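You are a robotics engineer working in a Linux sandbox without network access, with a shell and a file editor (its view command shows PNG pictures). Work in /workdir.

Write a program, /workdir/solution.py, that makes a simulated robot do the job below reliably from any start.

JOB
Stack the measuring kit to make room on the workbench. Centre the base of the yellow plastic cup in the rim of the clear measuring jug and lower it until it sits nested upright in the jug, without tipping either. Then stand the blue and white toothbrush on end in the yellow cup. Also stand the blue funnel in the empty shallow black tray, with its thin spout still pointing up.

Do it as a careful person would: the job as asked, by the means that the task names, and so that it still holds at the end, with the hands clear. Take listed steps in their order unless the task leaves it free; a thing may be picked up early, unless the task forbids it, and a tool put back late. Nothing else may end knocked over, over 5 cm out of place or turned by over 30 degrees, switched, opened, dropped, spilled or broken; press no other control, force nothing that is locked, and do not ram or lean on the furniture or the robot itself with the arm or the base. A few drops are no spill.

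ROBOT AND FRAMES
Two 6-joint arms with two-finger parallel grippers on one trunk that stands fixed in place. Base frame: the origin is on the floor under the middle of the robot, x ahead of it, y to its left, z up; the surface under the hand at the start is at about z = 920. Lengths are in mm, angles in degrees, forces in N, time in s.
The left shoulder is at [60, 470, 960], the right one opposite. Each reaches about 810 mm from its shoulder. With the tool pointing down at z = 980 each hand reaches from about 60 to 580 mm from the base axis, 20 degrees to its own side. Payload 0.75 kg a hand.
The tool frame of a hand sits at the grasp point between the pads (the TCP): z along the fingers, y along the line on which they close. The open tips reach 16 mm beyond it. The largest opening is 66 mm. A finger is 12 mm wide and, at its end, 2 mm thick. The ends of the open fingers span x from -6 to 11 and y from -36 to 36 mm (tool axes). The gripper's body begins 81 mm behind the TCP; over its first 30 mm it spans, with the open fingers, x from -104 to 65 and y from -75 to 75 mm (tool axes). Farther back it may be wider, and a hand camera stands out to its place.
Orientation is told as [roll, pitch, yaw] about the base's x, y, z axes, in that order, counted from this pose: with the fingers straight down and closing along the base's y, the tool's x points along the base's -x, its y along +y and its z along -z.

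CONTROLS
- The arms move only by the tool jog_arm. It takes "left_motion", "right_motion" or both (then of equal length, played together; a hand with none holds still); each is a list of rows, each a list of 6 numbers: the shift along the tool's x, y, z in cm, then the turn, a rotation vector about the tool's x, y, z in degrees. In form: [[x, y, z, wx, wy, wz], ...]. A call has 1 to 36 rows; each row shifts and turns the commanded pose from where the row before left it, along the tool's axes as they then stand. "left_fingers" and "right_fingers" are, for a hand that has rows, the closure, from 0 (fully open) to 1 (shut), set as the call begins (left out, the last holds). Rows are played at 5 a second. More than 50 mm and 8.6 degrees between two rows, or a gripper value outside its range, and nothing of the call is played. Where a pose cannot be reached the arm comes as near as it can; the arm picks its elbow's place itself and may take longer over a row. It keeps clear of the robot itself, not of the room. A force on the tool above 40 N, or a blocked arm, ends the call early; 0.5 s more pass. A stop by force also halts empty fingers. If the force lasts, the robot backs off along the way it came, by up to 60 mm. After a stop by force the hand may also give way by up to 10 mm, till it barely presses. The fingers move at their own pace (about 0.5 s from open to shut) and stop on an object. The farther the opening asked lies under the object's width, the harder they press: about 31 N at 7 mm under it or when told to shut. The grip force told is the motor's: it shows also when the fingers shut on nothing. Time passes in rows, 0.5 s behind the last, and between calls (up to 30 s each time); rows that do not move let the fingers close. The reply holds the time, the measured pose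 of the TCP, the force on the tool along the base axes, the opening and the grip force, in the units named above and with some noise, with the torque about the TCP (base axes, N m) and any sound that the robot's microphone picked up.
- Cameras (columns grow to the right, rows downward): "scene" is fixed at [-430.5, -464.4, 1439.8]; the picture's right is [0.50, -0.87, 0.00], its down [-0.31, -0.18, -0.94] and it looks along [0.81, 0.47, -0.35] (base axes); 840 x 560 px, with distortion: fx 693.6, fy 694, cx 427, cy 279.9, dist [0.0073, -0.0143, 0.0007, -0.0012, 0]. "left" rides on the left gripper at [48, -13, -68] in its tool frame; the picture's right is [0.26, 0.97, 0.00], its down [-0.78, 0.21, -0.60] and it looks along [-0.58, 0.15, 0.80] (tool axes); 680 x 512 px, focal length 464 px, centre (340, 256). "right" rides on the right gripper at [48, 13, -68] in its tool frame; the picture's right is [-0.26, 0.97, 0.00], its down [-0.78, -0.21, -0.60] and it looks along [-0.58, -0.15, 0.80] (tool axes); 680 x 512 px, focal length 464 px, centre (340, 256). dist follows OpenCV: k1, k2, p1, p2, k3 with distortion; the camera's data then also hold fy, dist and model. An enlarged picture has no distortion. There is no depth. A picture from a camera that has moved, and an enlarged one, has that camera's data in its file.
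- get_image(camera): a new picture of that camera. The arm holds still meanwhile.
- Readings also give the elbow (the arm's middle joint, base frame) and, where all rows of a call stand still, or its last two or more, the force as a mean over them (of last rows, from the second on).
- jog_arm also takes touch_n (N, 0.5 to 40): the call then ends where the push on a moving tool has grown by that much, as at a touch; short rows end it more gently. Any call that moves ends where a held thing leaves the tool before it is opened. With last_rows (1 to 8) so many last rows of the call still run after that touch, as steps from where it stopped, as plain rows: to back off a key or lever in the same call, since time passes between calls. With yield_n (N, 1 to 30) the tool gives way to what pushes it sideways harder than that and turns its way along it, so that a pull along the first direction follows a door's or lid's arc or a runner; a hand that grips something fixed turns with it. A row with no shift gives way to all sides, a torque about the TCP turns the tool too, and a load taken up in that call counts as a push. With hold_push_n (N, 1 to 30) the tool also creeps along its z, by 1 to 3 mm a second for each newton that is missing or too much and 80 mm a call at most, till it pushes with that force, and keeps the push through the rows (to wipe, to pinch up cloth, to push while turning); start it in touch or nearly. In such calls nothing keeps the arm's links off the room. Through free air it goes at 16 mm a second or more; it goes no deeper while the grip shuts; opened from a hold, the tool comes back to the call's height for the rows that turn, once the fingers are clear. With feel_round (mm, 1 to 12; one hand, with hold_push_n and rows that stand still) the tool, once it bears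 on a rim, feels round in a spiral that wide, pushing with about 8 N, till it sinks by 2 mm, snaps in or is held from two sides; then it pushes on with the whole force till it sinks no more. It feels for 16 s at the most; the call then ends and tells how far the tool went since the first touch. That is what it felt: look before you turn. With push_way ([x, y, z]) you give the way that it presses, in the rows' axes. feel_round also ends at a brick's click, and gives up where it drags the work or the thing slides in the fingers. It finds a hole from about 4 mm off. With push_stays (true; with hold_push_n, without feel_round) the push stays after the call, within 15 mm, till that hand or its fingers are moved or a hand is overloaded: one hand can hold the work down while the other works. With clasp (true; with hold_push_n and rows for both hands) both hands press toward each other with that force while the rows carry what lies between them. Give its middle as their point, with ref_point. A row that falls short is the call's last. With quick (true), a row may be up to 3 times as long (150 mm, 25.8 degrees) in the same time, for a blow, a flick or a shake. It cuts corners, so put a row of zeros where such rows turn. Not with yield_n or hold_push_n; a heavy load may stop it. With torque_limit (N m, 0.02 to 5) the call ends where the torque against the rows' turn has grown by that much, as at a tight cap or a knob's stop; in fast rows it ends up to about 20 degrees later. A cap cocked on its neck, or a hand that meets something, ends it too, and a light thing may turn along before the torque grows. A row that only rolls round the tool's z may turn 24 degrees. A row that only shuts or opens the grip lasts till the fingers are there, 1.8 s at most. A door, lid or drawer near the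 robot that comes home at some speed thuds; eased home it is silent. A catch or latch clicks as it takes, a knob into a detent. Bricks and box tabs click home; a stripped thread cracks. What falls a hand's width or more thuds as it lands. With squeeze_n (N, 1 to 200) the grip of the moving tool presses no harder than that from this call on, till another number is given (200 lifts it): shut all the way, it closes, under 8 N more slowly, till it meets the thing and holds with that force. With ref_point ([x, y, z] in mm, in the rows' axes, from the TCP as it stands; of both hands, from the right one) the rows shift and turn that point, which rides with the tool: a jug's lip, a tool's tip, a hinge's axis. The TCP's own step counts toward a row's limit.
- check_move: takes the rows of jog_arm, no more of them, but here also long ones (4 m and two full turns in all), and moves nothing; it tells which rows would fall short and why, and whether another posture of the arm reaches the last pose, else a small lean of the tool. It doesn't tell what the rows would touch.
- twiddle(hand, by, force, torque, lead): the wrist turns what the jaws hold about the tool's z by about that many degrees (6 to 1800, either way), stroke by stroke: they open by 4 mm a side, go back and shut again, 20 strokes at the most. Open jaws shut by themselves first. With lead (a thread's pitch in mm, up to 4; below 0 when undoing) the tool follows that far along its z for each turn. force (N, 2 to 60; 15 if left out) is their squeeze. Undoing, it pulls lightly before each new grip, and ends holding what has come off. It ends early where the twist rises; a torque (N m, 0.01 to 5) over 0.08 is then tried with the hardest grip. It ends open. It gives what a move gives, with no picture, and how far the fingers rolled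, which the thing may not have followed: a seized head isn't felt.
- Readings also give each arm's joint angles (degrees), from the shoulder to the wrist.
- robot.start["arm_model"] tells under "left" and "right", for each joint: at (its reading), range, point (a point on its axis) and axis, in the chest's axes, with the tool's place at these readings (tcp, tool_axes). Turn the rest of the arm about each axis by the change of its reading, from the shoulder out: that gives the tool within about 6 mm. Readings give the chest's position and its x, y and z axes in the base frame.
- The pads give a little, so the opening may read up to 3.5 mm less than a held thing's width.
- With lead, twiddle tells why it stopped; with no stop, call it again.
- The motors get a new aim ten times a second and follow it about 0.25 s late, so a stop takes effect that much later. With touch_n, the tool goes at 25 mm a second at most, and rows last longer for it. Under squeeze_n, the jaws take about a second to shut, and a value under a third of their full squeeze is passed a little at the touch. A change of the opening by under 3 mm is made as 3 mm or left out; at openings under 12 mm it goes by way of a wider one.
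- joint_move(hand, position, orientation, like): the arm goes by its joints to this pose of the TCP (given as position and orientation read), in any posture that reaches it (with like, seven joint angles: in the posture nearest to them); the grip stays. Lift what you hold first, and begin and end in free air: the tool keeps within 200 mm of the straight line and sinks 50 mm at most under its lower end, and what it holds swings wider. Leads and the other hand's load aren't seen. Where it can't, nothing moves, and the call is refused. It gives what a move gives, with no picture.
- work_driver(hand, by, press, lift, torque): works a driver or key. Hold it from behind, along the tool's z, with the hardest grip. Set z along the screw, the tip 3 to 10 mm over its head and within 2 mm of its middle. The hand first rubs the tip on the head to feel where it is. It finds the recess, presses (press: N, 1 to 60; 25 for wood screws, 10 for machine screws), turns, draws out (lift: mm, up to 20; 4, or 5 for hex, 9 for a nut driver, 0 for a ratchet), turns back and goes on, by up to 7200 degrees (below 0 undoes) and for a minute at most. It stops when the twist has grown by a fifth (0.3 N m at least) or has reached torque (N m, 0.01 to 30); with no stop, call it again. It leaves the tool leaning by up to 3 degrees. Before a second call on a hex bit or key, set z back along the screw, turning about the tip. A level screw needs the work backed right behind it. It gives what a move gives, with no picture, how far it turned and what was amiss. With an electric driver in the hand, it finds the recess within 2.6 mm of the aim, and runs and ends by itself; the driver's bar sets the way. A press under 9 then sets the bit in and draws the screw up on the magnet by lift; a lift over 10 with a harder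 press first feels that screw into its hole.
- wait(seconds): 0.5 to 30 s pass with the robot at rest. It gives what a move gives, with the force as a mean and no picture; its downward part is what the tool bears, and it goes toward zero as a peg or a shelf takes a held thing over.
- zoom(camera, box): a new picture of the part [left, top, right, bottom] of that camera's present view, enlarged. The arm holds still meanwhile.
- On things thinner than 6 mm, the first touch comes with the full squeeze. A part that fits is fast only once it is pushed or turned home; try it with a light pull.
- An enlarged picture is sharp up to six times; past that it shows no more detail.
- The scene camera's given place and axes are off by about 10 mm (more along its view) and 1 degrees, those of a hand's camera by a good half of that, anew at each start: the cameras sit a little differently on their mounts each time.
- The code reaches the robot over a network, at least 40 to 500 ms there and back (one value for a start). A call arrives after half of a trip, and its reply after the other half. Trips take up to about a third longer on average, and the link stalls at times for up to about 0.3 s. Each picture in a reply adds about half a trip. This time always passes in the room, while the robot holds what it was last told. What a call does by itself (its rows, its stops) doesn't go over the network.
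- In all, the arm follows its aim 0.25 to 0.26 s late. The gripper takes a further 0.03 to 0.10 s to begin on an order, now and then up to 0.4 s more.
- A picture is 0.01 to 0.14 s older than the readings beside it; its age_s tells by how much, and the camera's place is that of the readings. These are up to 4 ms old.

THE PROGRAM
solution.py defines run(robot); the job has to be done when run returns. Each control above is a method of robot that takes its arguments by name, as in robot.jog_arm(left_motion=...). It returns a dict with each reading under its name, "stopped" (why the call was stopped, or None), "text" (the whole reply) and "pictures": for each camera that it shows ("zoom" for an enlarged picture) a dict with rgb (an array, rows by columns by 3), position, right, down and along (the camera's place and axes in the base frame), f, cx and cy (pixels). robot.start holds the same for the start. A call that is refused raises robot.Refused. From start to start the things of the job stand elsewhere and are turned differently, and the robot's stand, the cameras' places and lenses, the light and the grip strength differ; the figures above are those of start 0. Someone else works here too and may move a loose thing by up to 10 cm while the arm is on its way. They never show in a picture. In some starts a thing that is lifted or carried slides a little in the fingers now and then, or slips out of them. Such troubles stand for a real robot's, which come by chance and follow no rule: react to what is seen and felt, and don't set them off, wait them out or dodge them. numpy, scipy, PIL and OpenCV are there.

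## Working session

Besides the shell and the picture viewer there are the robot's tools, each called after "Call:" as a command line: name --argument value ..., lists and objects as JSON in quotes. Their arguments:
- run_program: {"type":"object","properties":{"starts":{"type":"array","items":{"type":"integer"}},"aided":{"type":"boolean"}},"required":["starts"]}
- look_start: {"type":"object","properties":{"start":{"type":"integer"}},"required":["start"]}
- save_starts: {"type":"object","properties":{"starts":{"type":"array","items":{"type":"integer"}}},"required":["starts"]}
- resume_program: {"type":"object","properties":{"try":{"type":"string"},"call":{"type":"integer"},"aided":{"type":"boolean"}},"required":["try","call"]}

Start 0 reads:
t: 0.0
left_position: [300.1, 469.7, 1158.4]
left_orientation: [0.0, 0.4, 0.2]
left_contact_force: [0.7, -0.1, 0.0]
left_wrist_torque: [0.02, 0.03, 0.04]
left_finger_gap: 66.1
left_grip_force: 0.1
left_joint angles: [0.0, -19.3, 0.0, 90.8, 0.0, 108.9, 0.2]
left_elbow: [17.1, 469.9, 1263.0]
right_position: [300.4, -470.5, 1158.2]
right_orientation: [-0.1, 0.5, 0.2]
right_contact_force: [-0.2, -0.4, 0.6]
right_wrist_torque: [0.02, 0.01, 0.0]
right_finger_gap: 66.1
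right_grip_force: 0.1
right_joint angles: [0.0, -19.2, 0.0, 90.7, -0.2, 109.0, -0.3]
right_elbow: [17.9, -469.9, 1263.1]
chest position: [-0.0, -0.1, 959.9]
chest axes: [[1.0, 0.0, 0.0], [0.0, 1.0, 0.0], [0.0, 0.0, 1.0]]
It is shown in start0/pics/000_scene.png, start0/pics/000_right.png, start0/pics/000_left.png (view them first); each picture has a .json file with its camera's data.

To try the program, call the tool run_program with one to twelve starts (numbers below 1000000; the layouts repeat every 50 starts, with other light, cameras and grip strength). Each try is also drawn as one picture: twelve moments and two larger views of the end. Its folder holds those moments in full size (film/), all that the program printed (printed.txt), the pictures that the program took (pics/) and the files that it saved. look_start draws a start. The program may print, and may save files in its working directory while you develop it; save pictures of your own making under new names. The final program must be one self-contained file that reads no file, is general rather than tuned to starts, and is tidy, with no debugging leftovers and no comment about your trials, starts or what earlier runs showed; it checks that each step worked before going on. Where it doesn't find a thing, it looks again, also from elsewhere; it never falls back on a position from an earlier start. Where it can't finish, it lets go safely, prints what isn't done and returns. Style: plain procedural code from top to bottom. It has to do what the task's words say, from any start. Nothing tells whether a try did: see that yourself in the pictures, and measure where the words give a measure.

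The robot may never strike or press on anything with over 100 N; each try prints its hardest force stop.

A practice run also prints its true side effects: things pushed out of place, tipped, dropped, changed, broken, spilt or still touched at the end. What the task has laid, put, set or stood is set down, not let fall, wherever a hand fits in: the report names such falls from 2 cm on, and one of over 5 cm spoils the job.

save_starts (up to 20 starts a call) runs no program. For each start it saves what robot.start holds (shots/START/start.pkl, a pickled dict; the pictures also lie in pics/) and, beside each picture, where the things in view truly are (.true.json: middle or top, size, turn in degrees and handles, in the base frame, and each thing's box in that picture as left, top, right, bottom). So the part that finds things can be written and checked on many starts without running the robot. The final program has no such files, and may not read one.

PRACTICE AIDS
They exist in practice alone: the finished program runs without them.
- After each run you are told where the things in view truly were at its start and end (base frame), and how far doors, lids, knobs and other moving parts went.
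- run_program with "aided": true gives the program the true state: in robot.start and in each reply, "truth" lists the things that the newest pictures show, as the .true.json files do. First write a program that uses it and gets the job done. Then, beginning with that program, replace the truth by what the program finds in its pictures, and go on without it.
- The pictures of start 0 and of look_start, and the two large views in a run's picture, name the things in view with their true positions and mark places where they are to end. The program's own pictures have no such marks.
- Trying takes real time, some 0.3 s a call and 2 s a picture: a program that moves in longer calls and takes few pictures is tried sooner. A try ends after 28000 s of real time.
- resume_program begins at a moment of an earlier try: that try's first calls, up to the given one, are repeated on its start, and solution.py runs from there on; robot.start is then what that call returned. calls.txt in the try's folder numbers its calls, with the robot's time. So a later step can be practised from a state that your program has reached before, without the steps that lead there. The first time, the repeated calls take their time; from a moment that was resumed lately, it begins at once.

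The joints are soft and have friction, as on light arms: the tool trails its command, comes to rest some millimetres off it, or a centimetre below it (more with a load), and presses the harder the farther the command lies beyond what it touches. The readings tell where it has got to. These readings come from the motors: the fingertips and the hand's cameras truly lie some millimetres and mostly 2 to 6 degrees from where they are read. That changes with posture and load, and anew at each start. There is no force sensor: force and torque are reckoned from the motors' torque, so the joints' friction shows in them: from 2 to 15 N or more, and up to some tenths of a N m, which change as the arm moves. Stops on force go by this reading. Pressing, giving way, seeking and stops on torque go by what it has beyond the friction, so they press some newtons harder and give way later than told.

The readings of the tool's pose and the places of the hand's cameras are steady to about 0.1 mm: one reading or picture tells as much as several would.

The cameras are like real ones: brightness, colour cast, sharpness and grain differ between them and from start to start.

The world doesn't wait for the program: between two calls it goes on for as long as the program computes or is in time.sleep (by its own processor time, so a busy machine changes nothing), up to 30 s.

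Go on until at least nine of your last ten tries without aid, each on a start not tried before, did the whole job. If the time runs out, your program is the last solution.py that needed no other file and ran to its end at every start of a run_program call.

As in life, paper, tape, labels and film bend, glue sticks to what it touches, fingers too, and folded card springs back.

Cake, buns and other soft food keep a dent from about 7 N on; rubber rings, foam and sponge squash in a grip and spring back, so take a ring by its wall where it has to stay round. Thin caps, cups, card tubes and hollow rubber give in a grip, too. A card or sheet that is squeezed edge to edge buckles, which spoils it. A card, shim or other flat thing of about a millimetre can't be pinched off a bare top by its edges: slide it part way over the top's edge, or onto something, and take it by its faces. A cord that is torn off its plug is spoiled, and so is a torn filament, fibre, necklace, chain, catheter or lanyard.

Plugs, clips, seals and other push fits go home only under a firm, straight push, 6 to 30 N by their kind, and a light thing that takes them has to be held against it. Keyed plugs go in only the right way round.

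```bash
cd /workdir; ls -laR . | head -50; cat start0/pics/*.json; python3 -V; nproc; free -g; pip list 2>/dev/null
```

```text
.:
total 16
drwxr-xr-x  4 agent agent 4096 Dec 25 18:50 .
drwxr-xr-x 22 root  root  4096 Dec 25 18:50 ..
drwxr-xr-x  2 agent agent 4096 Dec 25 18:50 pics
drwxr-xr-x  3 agent agent 4096 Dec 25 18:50 start0

./pics:
total 8
drwxr-xr-x 2 agent agent 4096 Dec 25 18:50 .
drwxr-xr-x 4 agent agent 4096 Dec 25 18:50 ..

./start0:
total 12
drwxr-xr-x 3 agent agent 4096 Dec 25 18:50 .
drwxr-xr-x 4 agent agent 4096 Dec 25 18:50 ..
drwxr-xr-x 2 agent agent 4096 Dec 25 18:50 pics

./start0/pics:
total 1360
drwxr-xr-x 2 agent agent   4096 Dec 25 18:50 .
drwxr-xr-x 3 agent agent   4096 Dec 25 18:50 ..
-rw-r--r-- 1 agent agent    195 Jan  1  1970 000_left.json
-rw-r--r-- 1 agent agent 356735 Jan  1  1970 000_left.png
-rw-r--r-- 1 agent agent    198 Jan  1  1970 000_right.json
-rw-r--r-- 1 agent agent 388913 Jan  1  1970 000_right.png
-rw-r--r-- 1 agent agent    277 Jan  1  1970 000_scene.json
-rw-r--r-- 1 agent agent 618831 Jan  1  1970 000_scene.png
{"position": [252.9, 457.2, 1226.5], "right": [-0.2597, 0.9657, 0.0009], "down": [0.7791, 0.2089, 0.591], "along": [0.5705, 0.1541, -0.8067], "f": 464.2, "cx": 340.0, "cy": 256.0, "age_s": 0.032}{"position": [253.3, -457.7, 1226.6], "right": [0.2521, 0.9677, -0.0054], "down": [0.7817, -0.2005, 0.5906], "along": [0.5704, -0.1531, -0.807], "f": 464.2, "cx": 340.0, "cy": 256.0, "age_s": 0.048}{"position": [-430.5, -464.4, 1439.8], "right": [0.5002, -0.8659, 0.0], "down": [-0.3067, -0.1772, -0.9352], "along": [0.8098, 0.4678, -0.3542], "f": 693.6, "cx": 427.0, "cy": 279.9, "fy": 694.0, "dist": [0.0073, -0.0143, 0.0007, -0.0012, 0], "model": "radial", "age_s": 0.018}Python 3.13.15
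2
               total        used        free      shared  buff/cache   available
Mem:               3           0           3           0           0           3
Swap:              0           0           0
```

View /workdir/start0/pics/000_scene.png

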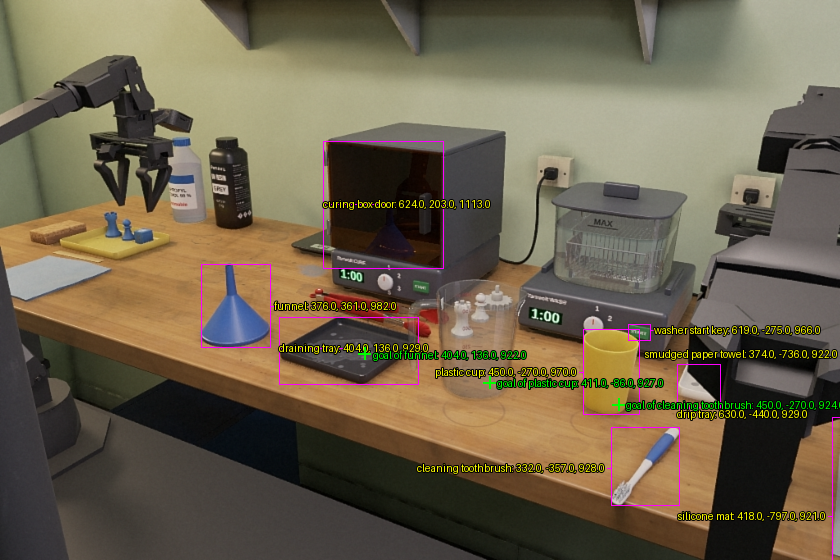

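View /workdir/start0/pics/000_right.png

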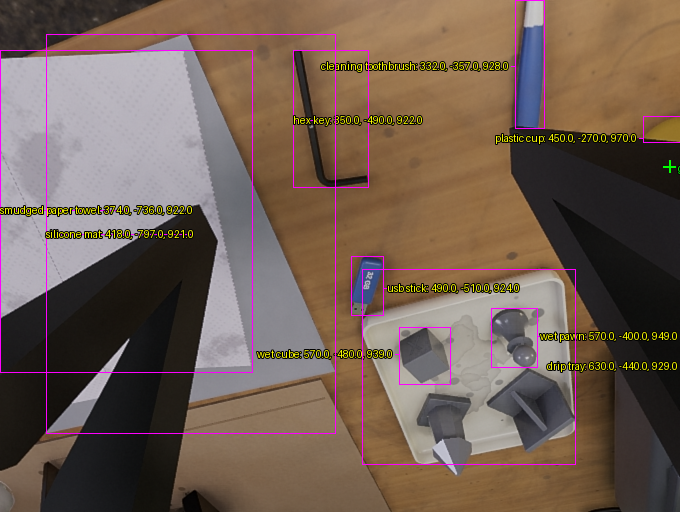

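View /workdir/start0/pics/000_left.png

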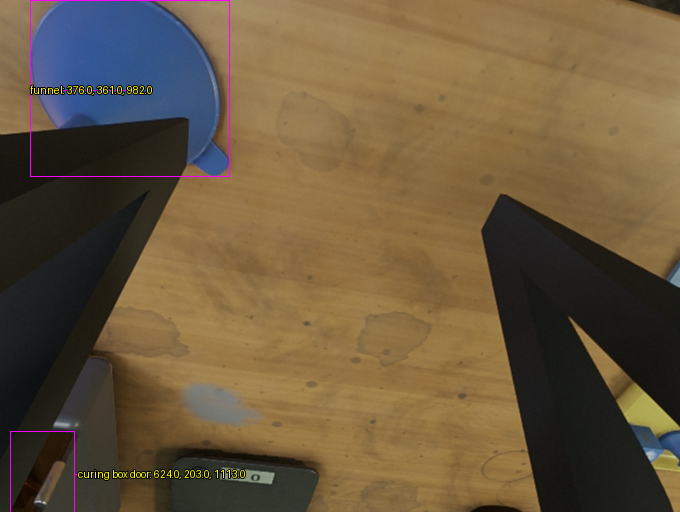

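Call:
save_starts --starts '[0,1,2,3,4,5,6,7,8,9,10,11,12,13,14,15,16,17,18,19]'

```text
shots/0: start.pkl, pics/000_scene.true.json, pics/000_right.true.json, pics/000_left.true.json
shots/1: start.pkl, pics/000_scene.true.json, pics/000_right.true.json, pics/000_left.true.json
shots/2: start.pkl, pics/000_scene.true.json, pics/000_right.true.json, pics/000_left.true.json
shots/3: start.pkl, pics/000_scene.true.json, pics/000_right.true.json, pics/000_left.true.json
shots/4: start.pkl, pics/000_scene.true.json, pics/000_right.true.json, pics/000_left.true.json
shots/5: start.pkl, pics/000_scene.true.json, pics/000_right.true.json, pics/000_left.true.json
shots/6: start.pkl, pics/000_scene.true.json, pics/000_right.true.json, pics/000_left.true.json
shots/7: start.pkl, pics/000_scene.true.json, pics/000_right.true.json, pics/000_left.true.json
shots/8: start.pkl, pics/000_scene.true.json, pics/000_right.true.json, pics/000_left.true.json
shots/9: start.pkl, pics/000_scene.true.json, pics/000_right.true.json, pics/000_left.true.json
shots/10: start.pkl, pics/000_scene.true.json, pics/000_right.true.json, pics/000_left.true.json
shots/11: start.pkl, pics/000_scene.true.json, pics/000_right.true.json, pics/000_left.true.json
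shots/12: start.pkl, pics/000_scene.true.json, pics/000_right.true.json, pics/000_left.true.json
shots/13: start.pkl, pics/000_scene.true.json, pics/000_right.true.json, pics/000_left.true.json
shots/14: start.pkl, pics/000_scene.true.json, pics/000_right.true.json, pics/000_left.true.json
shots/15: start.pkl, pics/000_scene.true.json, pics/000_right.true.json, pics/000_left.true.json
shots/16: start.pkl, pics/000_scene.true.json, pics/000_right.true.json, pics/000_left.true.json
shots/17: start.pkl, pics/000_scene.true.json, pics/000_right.true.json, pics/000_left.true.json
shots/18: start.pkl, pics/000_scene.true.json, pics/000_right.true.json, pics/000_left.true.json
shots/19: start.pkl, pics/000_scene.true.json, pics/000_right.true.json, pics/000_left.true.json
```

```bash
cd /workdir; python3 -c "
import numpy, scipy, cv2, PIL
print(numpy.__version__, scipy.__version__, cv2.__version__, PIL.__version__)"; python3 -c "import matplotlib" ; python3 -c "import sklearn"; python3 -c "import torch"; which gcc g++ cc
```

```text
2.3.5 1.16.1 4.12.0 12.3.0Traceback (most recent call last):
  File "<string>", line 1, in <module>
    import matplotlib
ModuleNotFoundError: No module named 'matplotlib'
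Traceback (most recent call last):
  File "<string>", line 1, in <module>
    import sklearn
ModuleNotFoundError: No module named 'sklearn'
Traceback (most recent call last):
  File "<string>", line 1, in <module>
    import torch
ModuleNotFoundError: No module named 'torch'
which: no gcc in (/usr/local/sbin:/usr/local/bin:/usr/sbin:/usr/bin:/sbin:/bin)
which: no g++ in (/usr/local/sbin:/usr/local/bin:/usr/sbin:/usr/bin:/sbin:/bin)
which: no cc in (/usr/local/sbin:/usr/local/bin:/usr/sbin:/usr/bin:/sbin:/bin)
```

```bash
cd /workdir; ls shots/0 shots/0/pics; cat shots/0/pics/000_scene.true.json; python3 -c "
import pickle, pprint
s=pickle.load(open('shots/0/start.pkl','rb'))
for k,v in s.items():
    if k=='pictures':
        for c,p in v.items(): print(c,{a:(b if a!='rgb' else b.shape) for a,b in p.items()})
    else: pprint.pprint((k,v),width=200)
"
```

```text
shots/0:
pics
start.pkl

shots/0/pics:
000_left.json
000_left.png
000_left.true.json
000_right.json
000_right.png
000_right.true.json
000_scene.json
000_scene.png
000_scene.true.json
{"time_s": 0.0, "things": [{"name": "plastic cup", "centre": [450.0, -270.0, 970.0], "size": [74.0, 72.0, 100.0], "yaw": -90.0, "tilt": 0, "foot_top_z": [920.0, 1020.0], "box": [583, 329, 639, 414]}, {"name": "jug", "top": [411.0, -86.0, 924.0], "size": [72.0, 72.0], "yaw": 126.0}, {"name": "cleaning toothbrush", "centre": [332.0, -357.0, 928.0], "size": [190.0, 15.0, 17.0], "yaw": 171.0, "tilt": 0, "foot_top_z": [920.0, 937.0], "handles": [[369.0, -363.0, 924.0]], "box": [611, 427, 679, 505]}, {"name": "beaker", "top": [450.0, -270.0, 924.0], "size": [39.0, 39.0], "yaw": -90.0}, {"name": "funnel", "centre": [376.0, 361.0, 982.0], "size": [135.0, 115.0, 125.0], "yaw": 55.0, "tilt": 0, "foot_top_z": [920.0, 1045.0], "box": [201, 264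, 270, 347]}, {"name": "draining tray", "top": [404.0, 136.0, 922.0], "size": [150.0, 140.0], "yaw": 88.0}, {"name": "hex key", "centre": [350.0, -490.0, 922.0], "size": [95.0, 36.0, 5.0], "yaw": -10.0, "tilt": 0, "foot_top_z": [920.0, 925.0], "handles": [[338.0, -503.0, 922.0]]}, {"name": "usb stick", "centre": [490.0, -510.0, 924.0], "size": [58.0, 18.0, 9.0], "yaw": -30.0, "tilt": 0, "foot_top_z": [920.0, 929.0]}, {"name": "wet cube", "centre": [570.0, -480.0, 939.0], "size": [30.0, 30.0, 30.0], "yaw": -70.0, "tilt": 0, "foot_top_z": [924.0, 954.0]}, {"name": "wet pawn", "centre": [570.0, -400.0, 949.0], "size": [32.0, 32.0, 50.0], "yaw": -90.0, "tilt": 0, "foot_top_z": [924.0, 974.0]}, {"name": "smudged paper towel", "centre": [374.0, -736.0, 922.0], "corners": [[547.0, -640.0, 923.0], [278.0, -563.0, 923.0], [208.0, -832.0, 896.0], [470.0, -909.0, 923.0]], "top_z": 924.0, "own_corners": [[278.0, -563.0, 923.0], [208.0, -832.0, 896.0], [470.0, -909.0, 923.0], [547.0, -640.0, 923.0]], "lies_open": 1.0, "box": [840, 525, 855, 558]}, {"name": "drip tray", "centre": [630.0, -440.0, 929.0], "size": [170.0, 220.0, 18.0], "yaw": -90.0, "tilt": 0, "foot_top_z": [920.0, 938.0], "box": [677, 364, 720, 407]}, {"name": "washer start key", "centre": [619.0, -275.0, 966.0], "handles": [[617.0, -275.0, 966.0]], "moves": "slides", "axis": [1.0, 0.0, 0.0], "now": -0.0, "shut_open": [0.0, 2.0], "box": [628, 324, 650, 340]}, {"name": "silicone mat", "centre": [418.0, -797.0, 921.0], "corners": [[582.0, -568.0, 921.0], [270.0, -557.0, 921.0], [254.0, -1026.0, 921.0], [566.0, -1037.0, 921.0]], "top_z": 921.0, "own_corners": [[270.0, -557.0, 921.0], [254.0, -1026.0, 921.0], [566.0, -1037.0, 921.0], [582.0, -568.0, 921.0]], "lies_open": 1.0, "box": [832, 417, 855, 563]}, {"name": "draining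 tray", "centre": [404.0, 136.0, 929.0], "size": [170.0, 160.0, 18.0], "yaw": 88.0, "tilt": 0, "foot_top_z": [920.0, 938.0], "box": [279, 317, 418, 384]}, {"name": "curing box door", "centre": [624.0, 203.0, 1113.0], "handles": [[607.0, 112.0, 1110.0]], "moves": "turns", "axis": [0.0, 0.0, -1.0], "pivot": [622.0, 334.0, 1005.0], "now": 0.0, "shut_open": [0.0, 110.0], "box": [323, 141, 443, 268]}]}('stopped', None)
('text',
 't: 0.0\n'
 'left_position: [300.1, 469.7, 1158.4]\n'
 'left_orientation: [0.0, 0.4, 0.2]\n'
 'left_contact_force: [0.7, -0.1, 0.0]\n'
 'left_wrist_torque: [0.02, 0.03, 0.04]\n'
 'left_finger_gap: 66.1\n'
 'left_grip_force: 0.1\n'
 'left_joint angles: [0.0, -19.3, 0.0, 90.8, 0.0, 108.9, 0.2]\n'
 'left_elbow: [17.1, 469.9, 1263.0]\n'
 'right_position: [300.4, -470.5, 1158.2]\n'
 'right_orientation: [-0.1, 0.5, 0.2]\n'
 'right_contact_force: [-0.2, -0.4, 0.6]\n'
 'right_wrist_torque: [0.02, 0.01, 0.0]\n'
 'right_finger_gap: 66.1\n'
 'right_grip_force: 0.1\n'
 'right_joint angles: [0.0, -19.2, 0.0, 90.7, -0.2, 109.0, -0.3]\n'
 'right_elbow: [17.9, -469.9, 1263.1]\n'
 'chest position: [-0.0, -0.1, 959.9]\n'
 'chest axes: [[1.0, 0.0, 0.0], [0.0, 1.0, 0.0], [0.0, 0.0, 1.0]]')
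('t', 0.0)
('left_position', [300.1, 469.7, 1158.4])
('left_orientation', [0.0, 0.4, 0.2])
('left_contact_force', [0.7, -0.1, 0.0])
('left_wrist_torque', [0.02, 0.03, 0.04])
('left_finger_gap', 66.1)
('left_grip_force', 0.1)
('left_joint angles', [0.0, -19.3, 0.0, 90.8, 0.0, 108.9, 0.2])
('left_elbow', [17.1, 469.9, 1263.0])
('right_position', [300.4, -470.5, 1158.2])
('right_orientation', [-0.1, 0.5, 0.2])
('right_contact_force', [-0.2, -0.4, 0.6])
('right_wrist_torque', [0.02, 0.01, 0.0])
('right_finger_gap', 66.1)
('right_grip_force', 0.1)
('right_joint angles', [0.0, -19.2, 0.0, 90.7, -0.2, 109.0, -0.3])
('right_elbow', [17.9, -469.9, 1263.1])
('chest position', [-0.0, -0.1, 959.9])
('chest axes', [[1.0, 0.0, 0.0], [0.0, 1.0, 0.0], [0.0, 0.0, 1.0]])
scene {'position': array([-430.5, -464.4, 1439.8]), 'right': array([ 0.5002, -0.8659,  0.    ]), 'down': array([-0.3067, -0.1772, -0.9352]), 'along': array([ 0.8098,  0.4678, -0.3542]), 'f': 693.6, 'cx': 427.0, 'cy': 279.9, 'fy': 694.0, 'dist': array([ 0.0073, -0.0143,  0.0007, -0.0012,  0.    ]), 'model': 'radial', 'age_s': 0.018, 'rgb': (560, 840, 3)}
right {'position': array([ 253.3, -457.7, 1226.6]), 'right': array([ 0.2521,  0.9677, -0.0054]), 'down': array([ 0.7817, -0.2005,  0.5906]), 'along': array([ 0.5704, -0.1531, -0.807 ]), 'f': 464.2, 'cx': 340.0, 'cy': 256.0, 'age_s': 0.048, 'rgb': (512, 680, 3)}
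left {'position': array([ 252.9,  457.2, 1226.5]), 'right': array([-2.597e-01,  9.657e-01,  9.000e-04]), 'down': array([0.7791, 0.2089, 0.591 ]), 'along': array([ 0.5705,  0.1541, -0.8067]), 'f': 464.2, 'cx': 340.0, 'cy': 256.0, 'age_s': 0.032, 'rgb': (512, 680, 3)}
('arm_model',
 {'left': {'at': [0.02, -19.28, 0.0, 90.77, 0.03, 108.91, 0.17],
           'axis': [[0.0, 0.0, -1.0], [0.0003, 1.0, 0.0], [0.0, 0.0, 0.0], [0.0003, 1.0, 0.0], [-0.9482, 0.0003, -0.3176], [0.0005, 1.0, -0.0006], [0.0069, 0.0005, 1.0]],
           'point': [[60.0, 470.0, -48.1], [60.0, 470.0, 0.0], [60.0, 470.0, 0.0], [17.1, 470.0, 302.8], [206.8, 469.9, 366.3], [301.6, 469.9, 398.1], [300.9, 469.9, 293.4]],
           'range': [[-175.0, 175.0], [-104.0, 70.0], [0.0, 0.0], [2.0, 178.0], [-175.0, 175.0], [-105.0, 126.0], [-175.0, 175.0]],
           'slides': [False, False, False, False, False, False, False],
           'tcp': [300.3, 469.8, 198.4],
           'tool_axes': [[-1.0, -0.0032, 0.0061], [-0.0032, 1.0, -0.0005], [-0.0061, -0.0005, -1.0]]},
  'right': {'at': [0.02, -19.19, 0.0, 90.73, -0.15, 108.96, -0.26],
            'axis': [[0.0, 0.0, 1.0], [-0.0003, 1.0, 0.0], [0.0, 0.0, 0.0], [-0.0003, 1.0, 0.0], [0.9486, 0.0003, 0.3166], [0.0005, 1.0, -0.0026], [-0.0088, -0.0025, -1.0]],
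            'point': [[60.0, -470.0, -48.0], [60.0, -470.0, 0.0], [60.0, -470.0, 0.0], [17.6, -470.0, 302.9], [207.4, -470.0, 366.2], [302.2, -469.9, 397.9], [301.3, -470.2, 293.2]],
            'range': [[-175.0, 175.0], [-104.0, 70.0], [0.0, 0.0], [2.0, 178.0], [-175.0, 175.0], [-105.0, 126.0], [-175.0, 175.0]],
            'slides': [False, False, False, False, False, False, False],
            'tcp': [300.5, -470.4, 198.2],
            'tool_axes': [[-1.0, -0.0033, 0.008], [-0.0033, 1.0, -0.0025], [-0.008, -0.0025, -1.0]]}})
```

```bash
cd /workdir; mkdir -p v; python3 -c "
from PIL import Image
import glob
for g in range(2):
    M=Image.new('RGB',(840*2,560*3))
    for i in range(6):
        M.paste(Image.open(f'shots/{g*6+i+1}/pics/000_scene.png'),((i%2)*840,(i//2)*560))
    M.save(f'v/m{g}.jpg',quality=90)
"
```

```text
(no output)
```

View /workdir/v/m0.jpg

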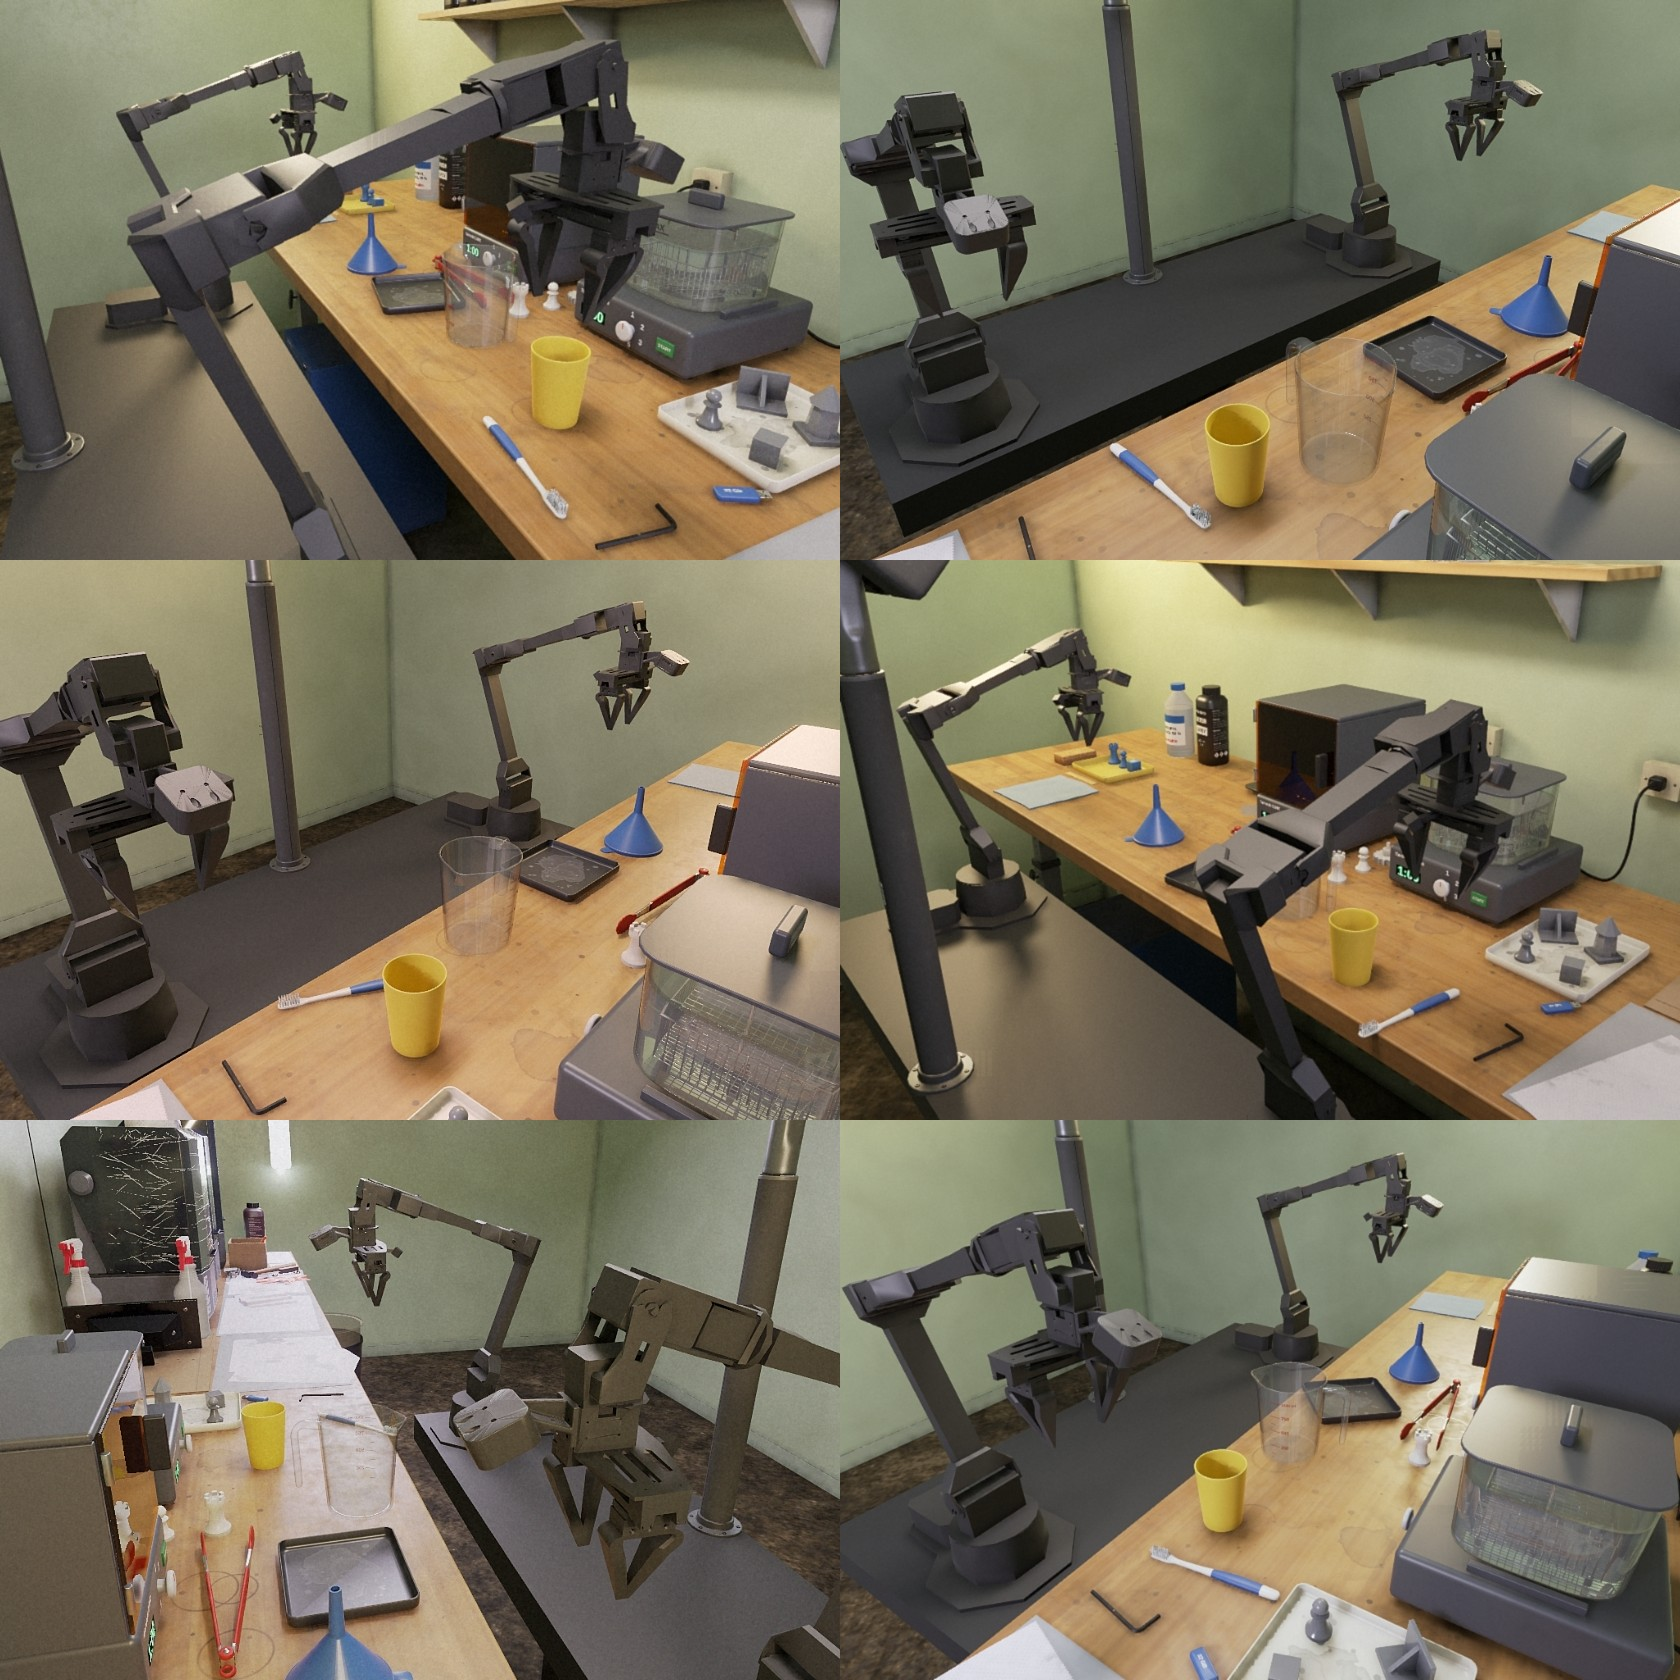

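```bash
cd /workdir; cat > tr.py <<'E'
import json,pickle,glob,sys
def truth(i):
    T={}
    for c in ('scene','left','right'):
        for t in json.load(open(f'shots/{i}/pics/000_{c}.true.json'))['things']:
            k=t['name']+('^' if 'top' in t else '')
            T[k]=t
    return T
if __name__=='__main__':
  names={}
  for i in range(20):
    T=truth(i); s=pickle.load(open(f'shots/{i}/start.pkl','rb'))
    print(i,'cam',s['pictures']['scene']['position'],s['pictures']['scene']['f'],s['left_position'],s['right_position'])
    for k in ['plastic cup','jug^','cleaning toothbrush','funnel','draining tray','hex key']:
        t=T.get(k)
        if t: print('    ',k,t.get('centre',t.get('top')),t['size'],t['yaw'])
    for k,t in T.items(): names.setdefault(k,[]).append((i,t.get('centre',t.get('top')),t.get('size'),t.get('yaw')))
  for k,v in names.items(): print(k,len(v),v[0])
E
python3 tr.py
```

```text
0 cam [-430.5 -464.4 1439.8] 693.6 [300.1, 469.7, 1158.4] [300.4, -470.5, 1158.2]
     plastic cup [450.0, -270.0, 970.0] [74.0, 72.0, 100.0] -90.0
     jug^ [411.0, -86.0, 924.0] [72.0, 72.0] 126.0
     cleaning toothbrush [332.0, -357.0, 928.0] [190.0, 15.0, 17.0] 171.0
     funnel [376.0, 361.0, 982.0] [135.0, 115.0, 125.0] 55.0
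     draining tray [404.0, 136.0, 929.0] [170.0, 160.0, 18.0] 88.0
     hex key [350.0, -490.0, 922.0] [95.0, 36.0, 5.0] -10.0
1 cam [ -49.2 -898.8 1375.2] 601.6 [300.6, 470.1, 1158.3] [300.3, -470.6, 1158.2]
     plastic cup [406.0, -346.0, 970.0] [74.0, 72.0, 100.0] -2.0
     cleaning toothbrush [309.0, -407.0, 928.0] [190.0, 15.0, 17.0] -97.0
     funnel [424.0, 325.0, 982.0] [135.0, 115.0, 125.0] -25.0
     hex key [350.0, -540.0, 922.0] [95.0, 36.0, 5.0] -10.0
2 cam [ 995.6 -619.8 1487.5] 633.7 [300.5, 470.2, 1158.4] [300.4, -470.2, 1158.4]
     plastic cup [523.0, -278.0, 970.0] [74.0, 72.0, 100.0] -90.0
     jug^ [563.0, -148.0, 924.0] [72.0, 72.0] 177.0
     cleaning toothbrush [454.0, -350.0, 928.0] [190.0, 15.0, 17.0] 7.0
     funnel [531.0, 362.0, 982.0] [135.0, 115.0, 125.0] -158.0
     hex key [450.0, -490.0, 922.0] [95.0, 36.0, 5.0] -10.0
3 cam [ 827.5 -680.6 1451.7] 606.6 [300.0, 470.1, 1158.2] [300.5, -470.2, 1158.4]
     plastic cup [437.0, -271.0, 970.0] [74.0, 72.0, 100.0] -119.0
     jug^ [357.0, -50.0, 924.0] [72.0, 72.0] 105.0
     cleaning toothbrush [313.0, -267.0, 928.0] [190.0, 15.0, 17.0] -120.0
     funnel [378.0, 418.0, 982.0] [135.0, 115.0, 125.0] -114.0
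     draining tray [335.0, 221.0, 929.0] [170.0, 160.0, 18.0] 88.0
     hex key [350.0, -440.0, 922.0] [95.0, 36.0, 5.0] -10.0
4 cam [-428.9 -997.2 1573.8] 761.5 [300.5, 470.3, 1158.2] [300.3, -470.3, 1157.8]
     plastic cup [326.0, -302.0, 970.0] [74.0, 72.0, 100.0] 65.0
     cleaning toothbrush [319.0, -426.0, 928.0] [190.0, 15.0, 17.0] 173.0
     funnel [409.0, 386.0, 982.0] [135.0, 115.0, 125.0] 149.0
     draining tray [387.0, 108.0, 929.0] [170.0, 160.0, 18.0] -172.0
     hex key [350.0, -540.0, 922.0] [95.0, 36.0, 5.0] -10.0
5 cam [ 552.1  865.9 1448.1] 689.0 [300.5, 470.2, 1158.4] [300.8, -469.7, 1158.5]
     plastic cup [530.0, -247.0, 970.0] [74.0, 72.0, 100.0] 13.0
     cleaning toothbrush [353.0, -371.0, 928.0] [190.0, 15.0, 17.0] 134.0
     funnel [475.0, 308.0, 982.0] [135.0, 115.0, 125.0] 178.0
     draining tray [450.0, 120.0, 929.0] [170.0, 160.0, 18.0] -90.0
     hex key [400.0, -540.0, 922.0] [95.0, 36.0, 5.0] -10.0
6 cam [ 732.6 -787.9 1465.1] 539.1 [300.2, 469.8, 1158.0] [300.4, -469.4, 1158.2]
     plastic cup [359.0, -297.0, 970.0] [74.0, 72.0, 100.0] 60.0
     cleaning toothbrush [412.0, -394.0, 928.0] [190.0, 15.0, 17.0] -172.0
     funnel [441.0, 362.0, 982.0] [135.0, 115.0, 125.0] 77.0
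     draining tray [371.0, 138.0, 929.0] [170.0, 160.0, 18.0] -138.0
     hex key [350.0, -490.0, 922.0] [95.0, 36.0, 5.0] -10.0
7 cam [ 597.7 -861.  1514.9] 535.6 [300.2, 470.4, 1158.2] [300.5, -469.6, 1158.5]
     plastic cup [510.0, -212.0, 970.0] [74.0, 72.0, 100.0] -29.0
     jug^ [356.0, -109.0, 924.0] [72.0, 72.0] 88.0
     cleaning toothbrush [385.0, -423.0, 928.0] [190.0, 15.0, 17.0] -159.0
     funnel [505.0, 453.0, 982.0] [135.0, 115.0, 125.0] -107.0
     hex key [350.0, -490.0, 922.0] [95.0, 36.0, 5.0] -10.0
8 cam [ 675.7  887.3 1398.6] 634.4 [300.7, 469.8, 1158.0] [300.9, -469.8, 1158.1]
     plastic cup [492.0, -274.0, 970.0] [74.0, 72.0, 100.0] -72.0
     cleaning toothbrush [342.0, -338.0, 928.0] [190.0, 15.0, 17.0] 114.0
     funnel [421.0, 475.0, 982.0] [135.0, 115.0, 125.0] 172.0
     draining tray [362.0, 217.0, 929.0] [170.0, 160.0, 18.0] -30.0
     hex key [350.0, -490.0, 922.0] [95.0, 36.0, 5.0] -10.0
9 cam [-492.9 -543.8 1326.1] 761.5 [300.3, 469.7, 1158.3] [300.7, -470.6, 1157.9]
     plastic cup [448.0, -340.0, 970.0] [74.0, 72.0, 100.0] 172.0
     jug^ [409.0, -45.0, 924.0] [72.0, 72.0] 128.0
     cleaning toothbrush [307.0, -276.0, 928.0] [190.0, 15.0, 17.0] -40.0
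     funnel [416.0, 542.0, 982.0] [135.0, 115.0, 125.0] 94.0
     draining tray [410.0, 181.0, 929.0] [170.0, 160.0, 18.0] 99.0
     hex key [350.0, -440.0, 922.0] [95.0, 36.0, 5.0] -10.0
10 cam [ 813.7 -828.1 1299.3] 582.6 [300.6, 470.1, 1157.8] [300.7, -470.3, 1158.4]
     plastic cup [450.0, -270.0, 970.0] [74.0, 72.0, 100.0] -90.0
     cleaning toothbrush [383.0, -394.0, 928.0] [190.0, 15.0, 17.0] -139.0
     funnel [480.0, 487.0, 982.0] [135.0, 115.0, 125.0] 142.0
     draining tray [367.0, 113.0, 929.0] [170.0, 160.0, 18.0] 79.0
     hex key [350.0, -490.0, 922.0] [95.0, 36.0, 5.0] -10.0
11 cam [ 598.9 -794.5 1541.9] 553.6 [300.5, 469.7, 1157.4] [300.3, -470.3, 1158.5]
     plastic cup [447.0, -359.0, 970.0] [74.0, 72.0, 100.0] 131.0
     jug^ [343.0, -91.0, 924.0] [72.0, 72.0] 43.0
     cleaning toothbrush [326.0, -345.0, 928.0] [190.0, 15.0, 17.0] -71.0
     funnel [453.0, 459.0, 982.0] [135.0, 115.0, 125.0] 172.0
     draining tray [342.0, 157.0, 929.0] [170.0, 160.0, 18.0] -10.0
     hex key [350.0, -490.0, 922.0] [95.0, 36.0, 5.0] -10.0
12 cam [ -58.4 -788.  1524.2] 642.4 [300.4, 469.6, 1158.3] [300.5, -469.7, 1158.1]
     plastic cup [341.0, -299.0, 970.0] [74.0, 72.0, 100.0] -144.0
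     jug^ [399.0, -94.0, 924.0] [72.0, 72.0] 57.0
     cleaning toothbrush [402.0, -393.0, 928.0] [190.0, 15.0, 17.0] 173.0
     funnel [382.0, 388.0, 982.0] [135.0, 115.0, 125.0] -146.0
     draining tray [419.0, 156.0, 929.0] [170.0, 160.0, 18.0] 70.0
     hex key [350.0, -490.0, 922.0] [95.0, 36.0, 5.0] -10.0
13 cam [  503.8 -1170.7  1621.5] 761.5 [300.3, 470.3, 1157.6] [300.5, -469.3, 1158.1]
     plastic cup [502.0, -355.0, 970.0] [74.0, 72.0, 100.0] -74.0
     jug^ [427.0, -103.0, 924.0] [72.0, 72.0] 123.0
     cleaning toothbrush [370.0, -320.0, 928.0] [190.0, 15.0, 17.0] -54.0
     funnel [394.0, 440.0, 982.0] [135.0, 115.0, 125.0] -121.0
     draining tray [425.0, 169.0, 929.0] [170.0, 160.0, 18.0] -119.0
     hex key [400.0, -440.0, 922.0] [95.0, 36.0, 5.0] -10.0
14 cam [  62.3 -871.2 1295.5] 668.3 [300.1, 470.1, 1158.5] [300.6, -469.9, 1158.5]
     plastic cup [484.0, -288.0, 970.0] [74.0, 72.0, 100.0] -115.0
     jug^ [407.0, -71.0, 924.0] [72.0, 72.0] -118.0
     cleaning toothbrush [328.0, -365.0, 928.0] [190.0, 15.0, 17.0] -163.0
     funnel [513.0, 431.0, 982.0] [135.0, 115.0, 125.0] 24.0
     draining tray [369.0, 161.0, 929.0] [170.0, 160.0, 18.0] -58.0
     hex key [350.0, -490.0, 922.0] [95.0, 36.0, 5.0] -10.0
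15 cam [  536.6 -1235.   1527.1] 761.5 [300.4, 470.1, 1158.1] [300.5, -470.7, 1158.1]
     plastic cup [529.0, -330.0, 970.0] [74.0, 72.0, 100.0] 16.0
     cleaning toothbrush [391.0, -366.0, 928.0] [190.0, 15.0, 17.0] 99.0
     funnel [548.0, 392.0, 982.0] [135.0, 115.0, 125.0] 108.0
     hex key [400.0, -540.0, 922.0] [95.0, 36.0, 5.0] -10.0
16 cam [1047.7 -725.7 1410.7] 588.9 [300.4, 470.0, 1158.0] [300.2, -469.8, 1158.2]
     plastic cup [610.0, -386.0, 970.0] [74.0, 72.0, 100.0] -76.0
     jug^ [534.0, -214.0, 924.0] [72.0, 72.0] -8.0
     cleaning toothbrush [464.0, -426.0, 928.0] [190.0, 15.0, 17.0] 34.0
     funnel [502.0, 436.0, 982.0] [135.0, 115.0, 125.0] 122.0
     hex key [500.0, -540.0, 922.0] [95.0, 36.0, 5.0] -10.0
17 cam [ 789.8 1574.1 1742. ] 761.5 [300.5, 470.6, 1158.2] [300.7, -470.4, 1158.1]
     plastic cup [431.0, -274.0, 970.0] [74.0, 72.0, 100.0] 68.0
     jug^ [395.0, -9.0, 924.0] [72.0, 72.0] 52.0
     cleaning toothbrush [309.0, -310.0, 928.0] [190.0, 15.0, 17.0] -57.0
     funnel [344.0, 499.0, 982.0] [135.0, 115.0, 125.0] 9.0
     draining tray [328.0, 243.0, 929.0] [170.0, 160.0, 18.0] -105.0
     hex key [350.0, -440.0, 922.0] [95.0, 36.0, 5.0] -10.0
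18 cam [ 515.8 -885.4 1417. ] 539.8 [300.6, 469.7, 1158.0] [300.6, -470.1, 1158.7]
     plastic cup [323.0, -284.0, 970.0] [74.0, 72.0, 100.0] 176.0
     jug^ [427.0, -71.0, 924.0] [72.0, 72.0] 75.0
     cleaning toothbrush [340.0, -397.0, 928.0] [190.0, 15.0, 17.0] -156.0
     funnel [401.0, 387.0, 982.0] [135.0, 115.0, 125.0] 47.0
     draining tray [349.0, 156.0, 929.0] [170.0, 160.0, 18.0] -80.0
     hex key [350.0, -490.0, 922.0] [95.0, 36.0, 5.0] -10.0
19 cam [ 786.2  815.5 1525. ] 595.3 [299.9, 470.2, 1158.2] [300.8, -470.1, 1158.3]
     plastic cup [487.0, -283.0, 970.0] [74.0, 72.0, 100.0] -16.0
     cleaning toothbrush [396.0, -389.0, 928.0] [190.0, 15.0, 17.0] 171.0
     funnel [545.0, 448.0, 982.0] [135.0, 115.0, 125.0] -150.0
     draining tray [401.0, 230.0, 929.0] [170.0, 160.0, 18.0] 41.0
     hex key [400.0, -490.0, 922.0] [95.0, 36.0, 5.0] -10.0
plastic cup 20 (0, [450.0, -270.0, 970.0], [74.0, 72.0, 100.0], -90.0)
jug^ 12 (0, [411.0, -86.0, 924.0], [72.0, 72.0], 126.0)
cleaning toothbrush 20 (0, [332.0, -357.0, 928.0], [190.0, 15.0, 17.0], 171.0)
beaker^ 19 (0, [450.0, -270.0, 924.0], [39.0, 39.0], -90.0)
funnel 20 (0, [376.0, 361.0, 982.0], [135.0, 115.0, 125.0], 55.0)
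draining tray^ 16 (0, [404.0, 136.0, 922.0], [150.0, 140.0], 88.0)
hex key 20 (0, [350.0, -490.0, 922.0], [95.0, 36.0, 5.0], -10.0)
usb stick 20 (0, [490.0, -510.0, 924.0], [58.0, 18.0, 9.0], -30.0)
wet cube 19 (0, [570.0, -480.0, 939.0], [30.0, 30.0, 30.0], -70.0)
wet pawn 19 (0, [570.0, -400.0, 949.0], [32.0, 32.0, 50.0], -90.0)
smudged paper towel 19 (0, [374.0, -736.0, 922.0], None, None)
drip tray 17 (0, [630.0, -440.0, 929.0], [170.0, 220.0, 18.0], -90.0)
washer start key 9 (0, [619.0, -275.0, 966.0], None, None)
silicone mat 14 (0, [418.0, -797.0, 921.0], None, None)
draining tray 15 (0, [404.0, 136.0, 929.0], [170.0, 160.0, 18.0], 88.0)
curing box door 13 (0, [624.0, 203.0, 1113.0], None, None)
washer timer dial 2 (1, [608.0, -255.0, 966.0], None, None)
wet tower 7 (1, [670.0, -530.0, 960.0], [44.0, 44.0, 72.0], -30.0)
measuring jug 11 (1, [440.0, -104.0, 992.0], [173.0, 120.0, 145.0], -87.0)
wet bracket 3 (1, [670.0, -450.0, 946.0], [60.0, 40.0, 45.0], -50.0)
stained paper towel 4 (3, [402.0, -790.0, 923.0], None, None)
tongs 1 (13, [610.0, 229.0, 935.0], [269.0, 45.0, 30.0], -90.0)
```

```bash
cd /workdir; cat > base.py <<'E'
import pickle, time
import numpy as np
from scipy.spatial.transform import Rotation as Rot
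DOWN = np.diag([-1.0, 1.0, -1.0])
LOG = []
S = {}
def note(name, args, r):
    S['r'] = r
    LOG.append((name, args, r))
    return r
def dump():
    pickle.dump(LOG, open('log.pkl', 'wb'))
def pose(hand, r=None):
    r = r or S['r']
    return np.array(r[hand + '_position'], float), Rot.from_euler('xyz', r[hand + '_orientation'], degrees=True).as_matrix() @ DOWN
def ori(yaw, pitch, spin=0):
    return Rot.from_euler('ZYZ', [yaw, -pitch, spin], degrees=True).as_matrix() @ DOWN
def rows_to(p0, R0, p1, R1, step=40, turn=8):
    rv = Rot.from_matrix(R0.T @ R1).as_rotvec()
    n = int(max(1, np.ceil(np.linalg.norm(p1 - p0) / step), np.ceil(np.degrees(np.linalg.norm(rv)) / turn)))
    rows = []
    for i in range(n):
        R = R0 @ Rot.from_rotvec(rv * i / n).as_matrix()
        rows.append([float(v) for v in np.r_[R.T @ (p1 - p0) / n / 10, np.degrees(rv) / n]])
    return rows
def move(robot, hand, p, R, fingers=None, step=40, **kw):
    p0, R0 = pose(hand)
    a = {hand + '_motion': rows_to(p0, R0, np.array(p, float), R, step)}
    if fingers is not None: a[hand + '_fingers'] = fingers
    a.update(kw)
    r = note('jog', a, robot.jog_arm(**a))
    p1, R1 = pose(hand)
    print(hand, 't', r['t'], 'err', np.round(p1 - p, 1), np.round(Rot.from_matrix(R1 @ R.T).as_rotvec(degrees=True), 1), 'F', r[hand + '_contact_force'], 'gap', r[hand + '_finger_gap'], 'q', r[hand + '_joint angles'], r['stopped'], list(r['pictures']))
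    return r
def snap(robot, cam):
    return note('img', cam, robot.get_image(camera=cam))
E
cat base.py > solution.py; cat >> solution.py <<'E'
def run(robot):
    note('start', None, robot.start)
    r = move(robot, 'right', [300, -400, 1280], ori(20, 0))
    print(r['text']); print([k for k in r])
    snap(robot, 'right')
    move(robot, 'right', [300, -330, 1280], ori(30, 0)); snap(robot, 'right')
    move(robot, 'right', [330, -220, 1280], ori(45, 10)); snap(robot, 'right')
    move(robot, 'right', [330, -220, 1280], ori(45, 10), fingers=1); snap(robot, 'right')
    move(robot, 'right', [380, -150, 1200], ori(45, 20), fingers=0); snap(robot, 'right')
    move(robot, 'left', [300, 400, 1280], ori(-20, 0)); snap(robot, 'left')
    move(robot, 'left', [330, 250, 1280], ori(-40, 0)); snap(robot, 'left')
    snap(robot, 'scene')
    dump()
E
```

```text
(no output)
```

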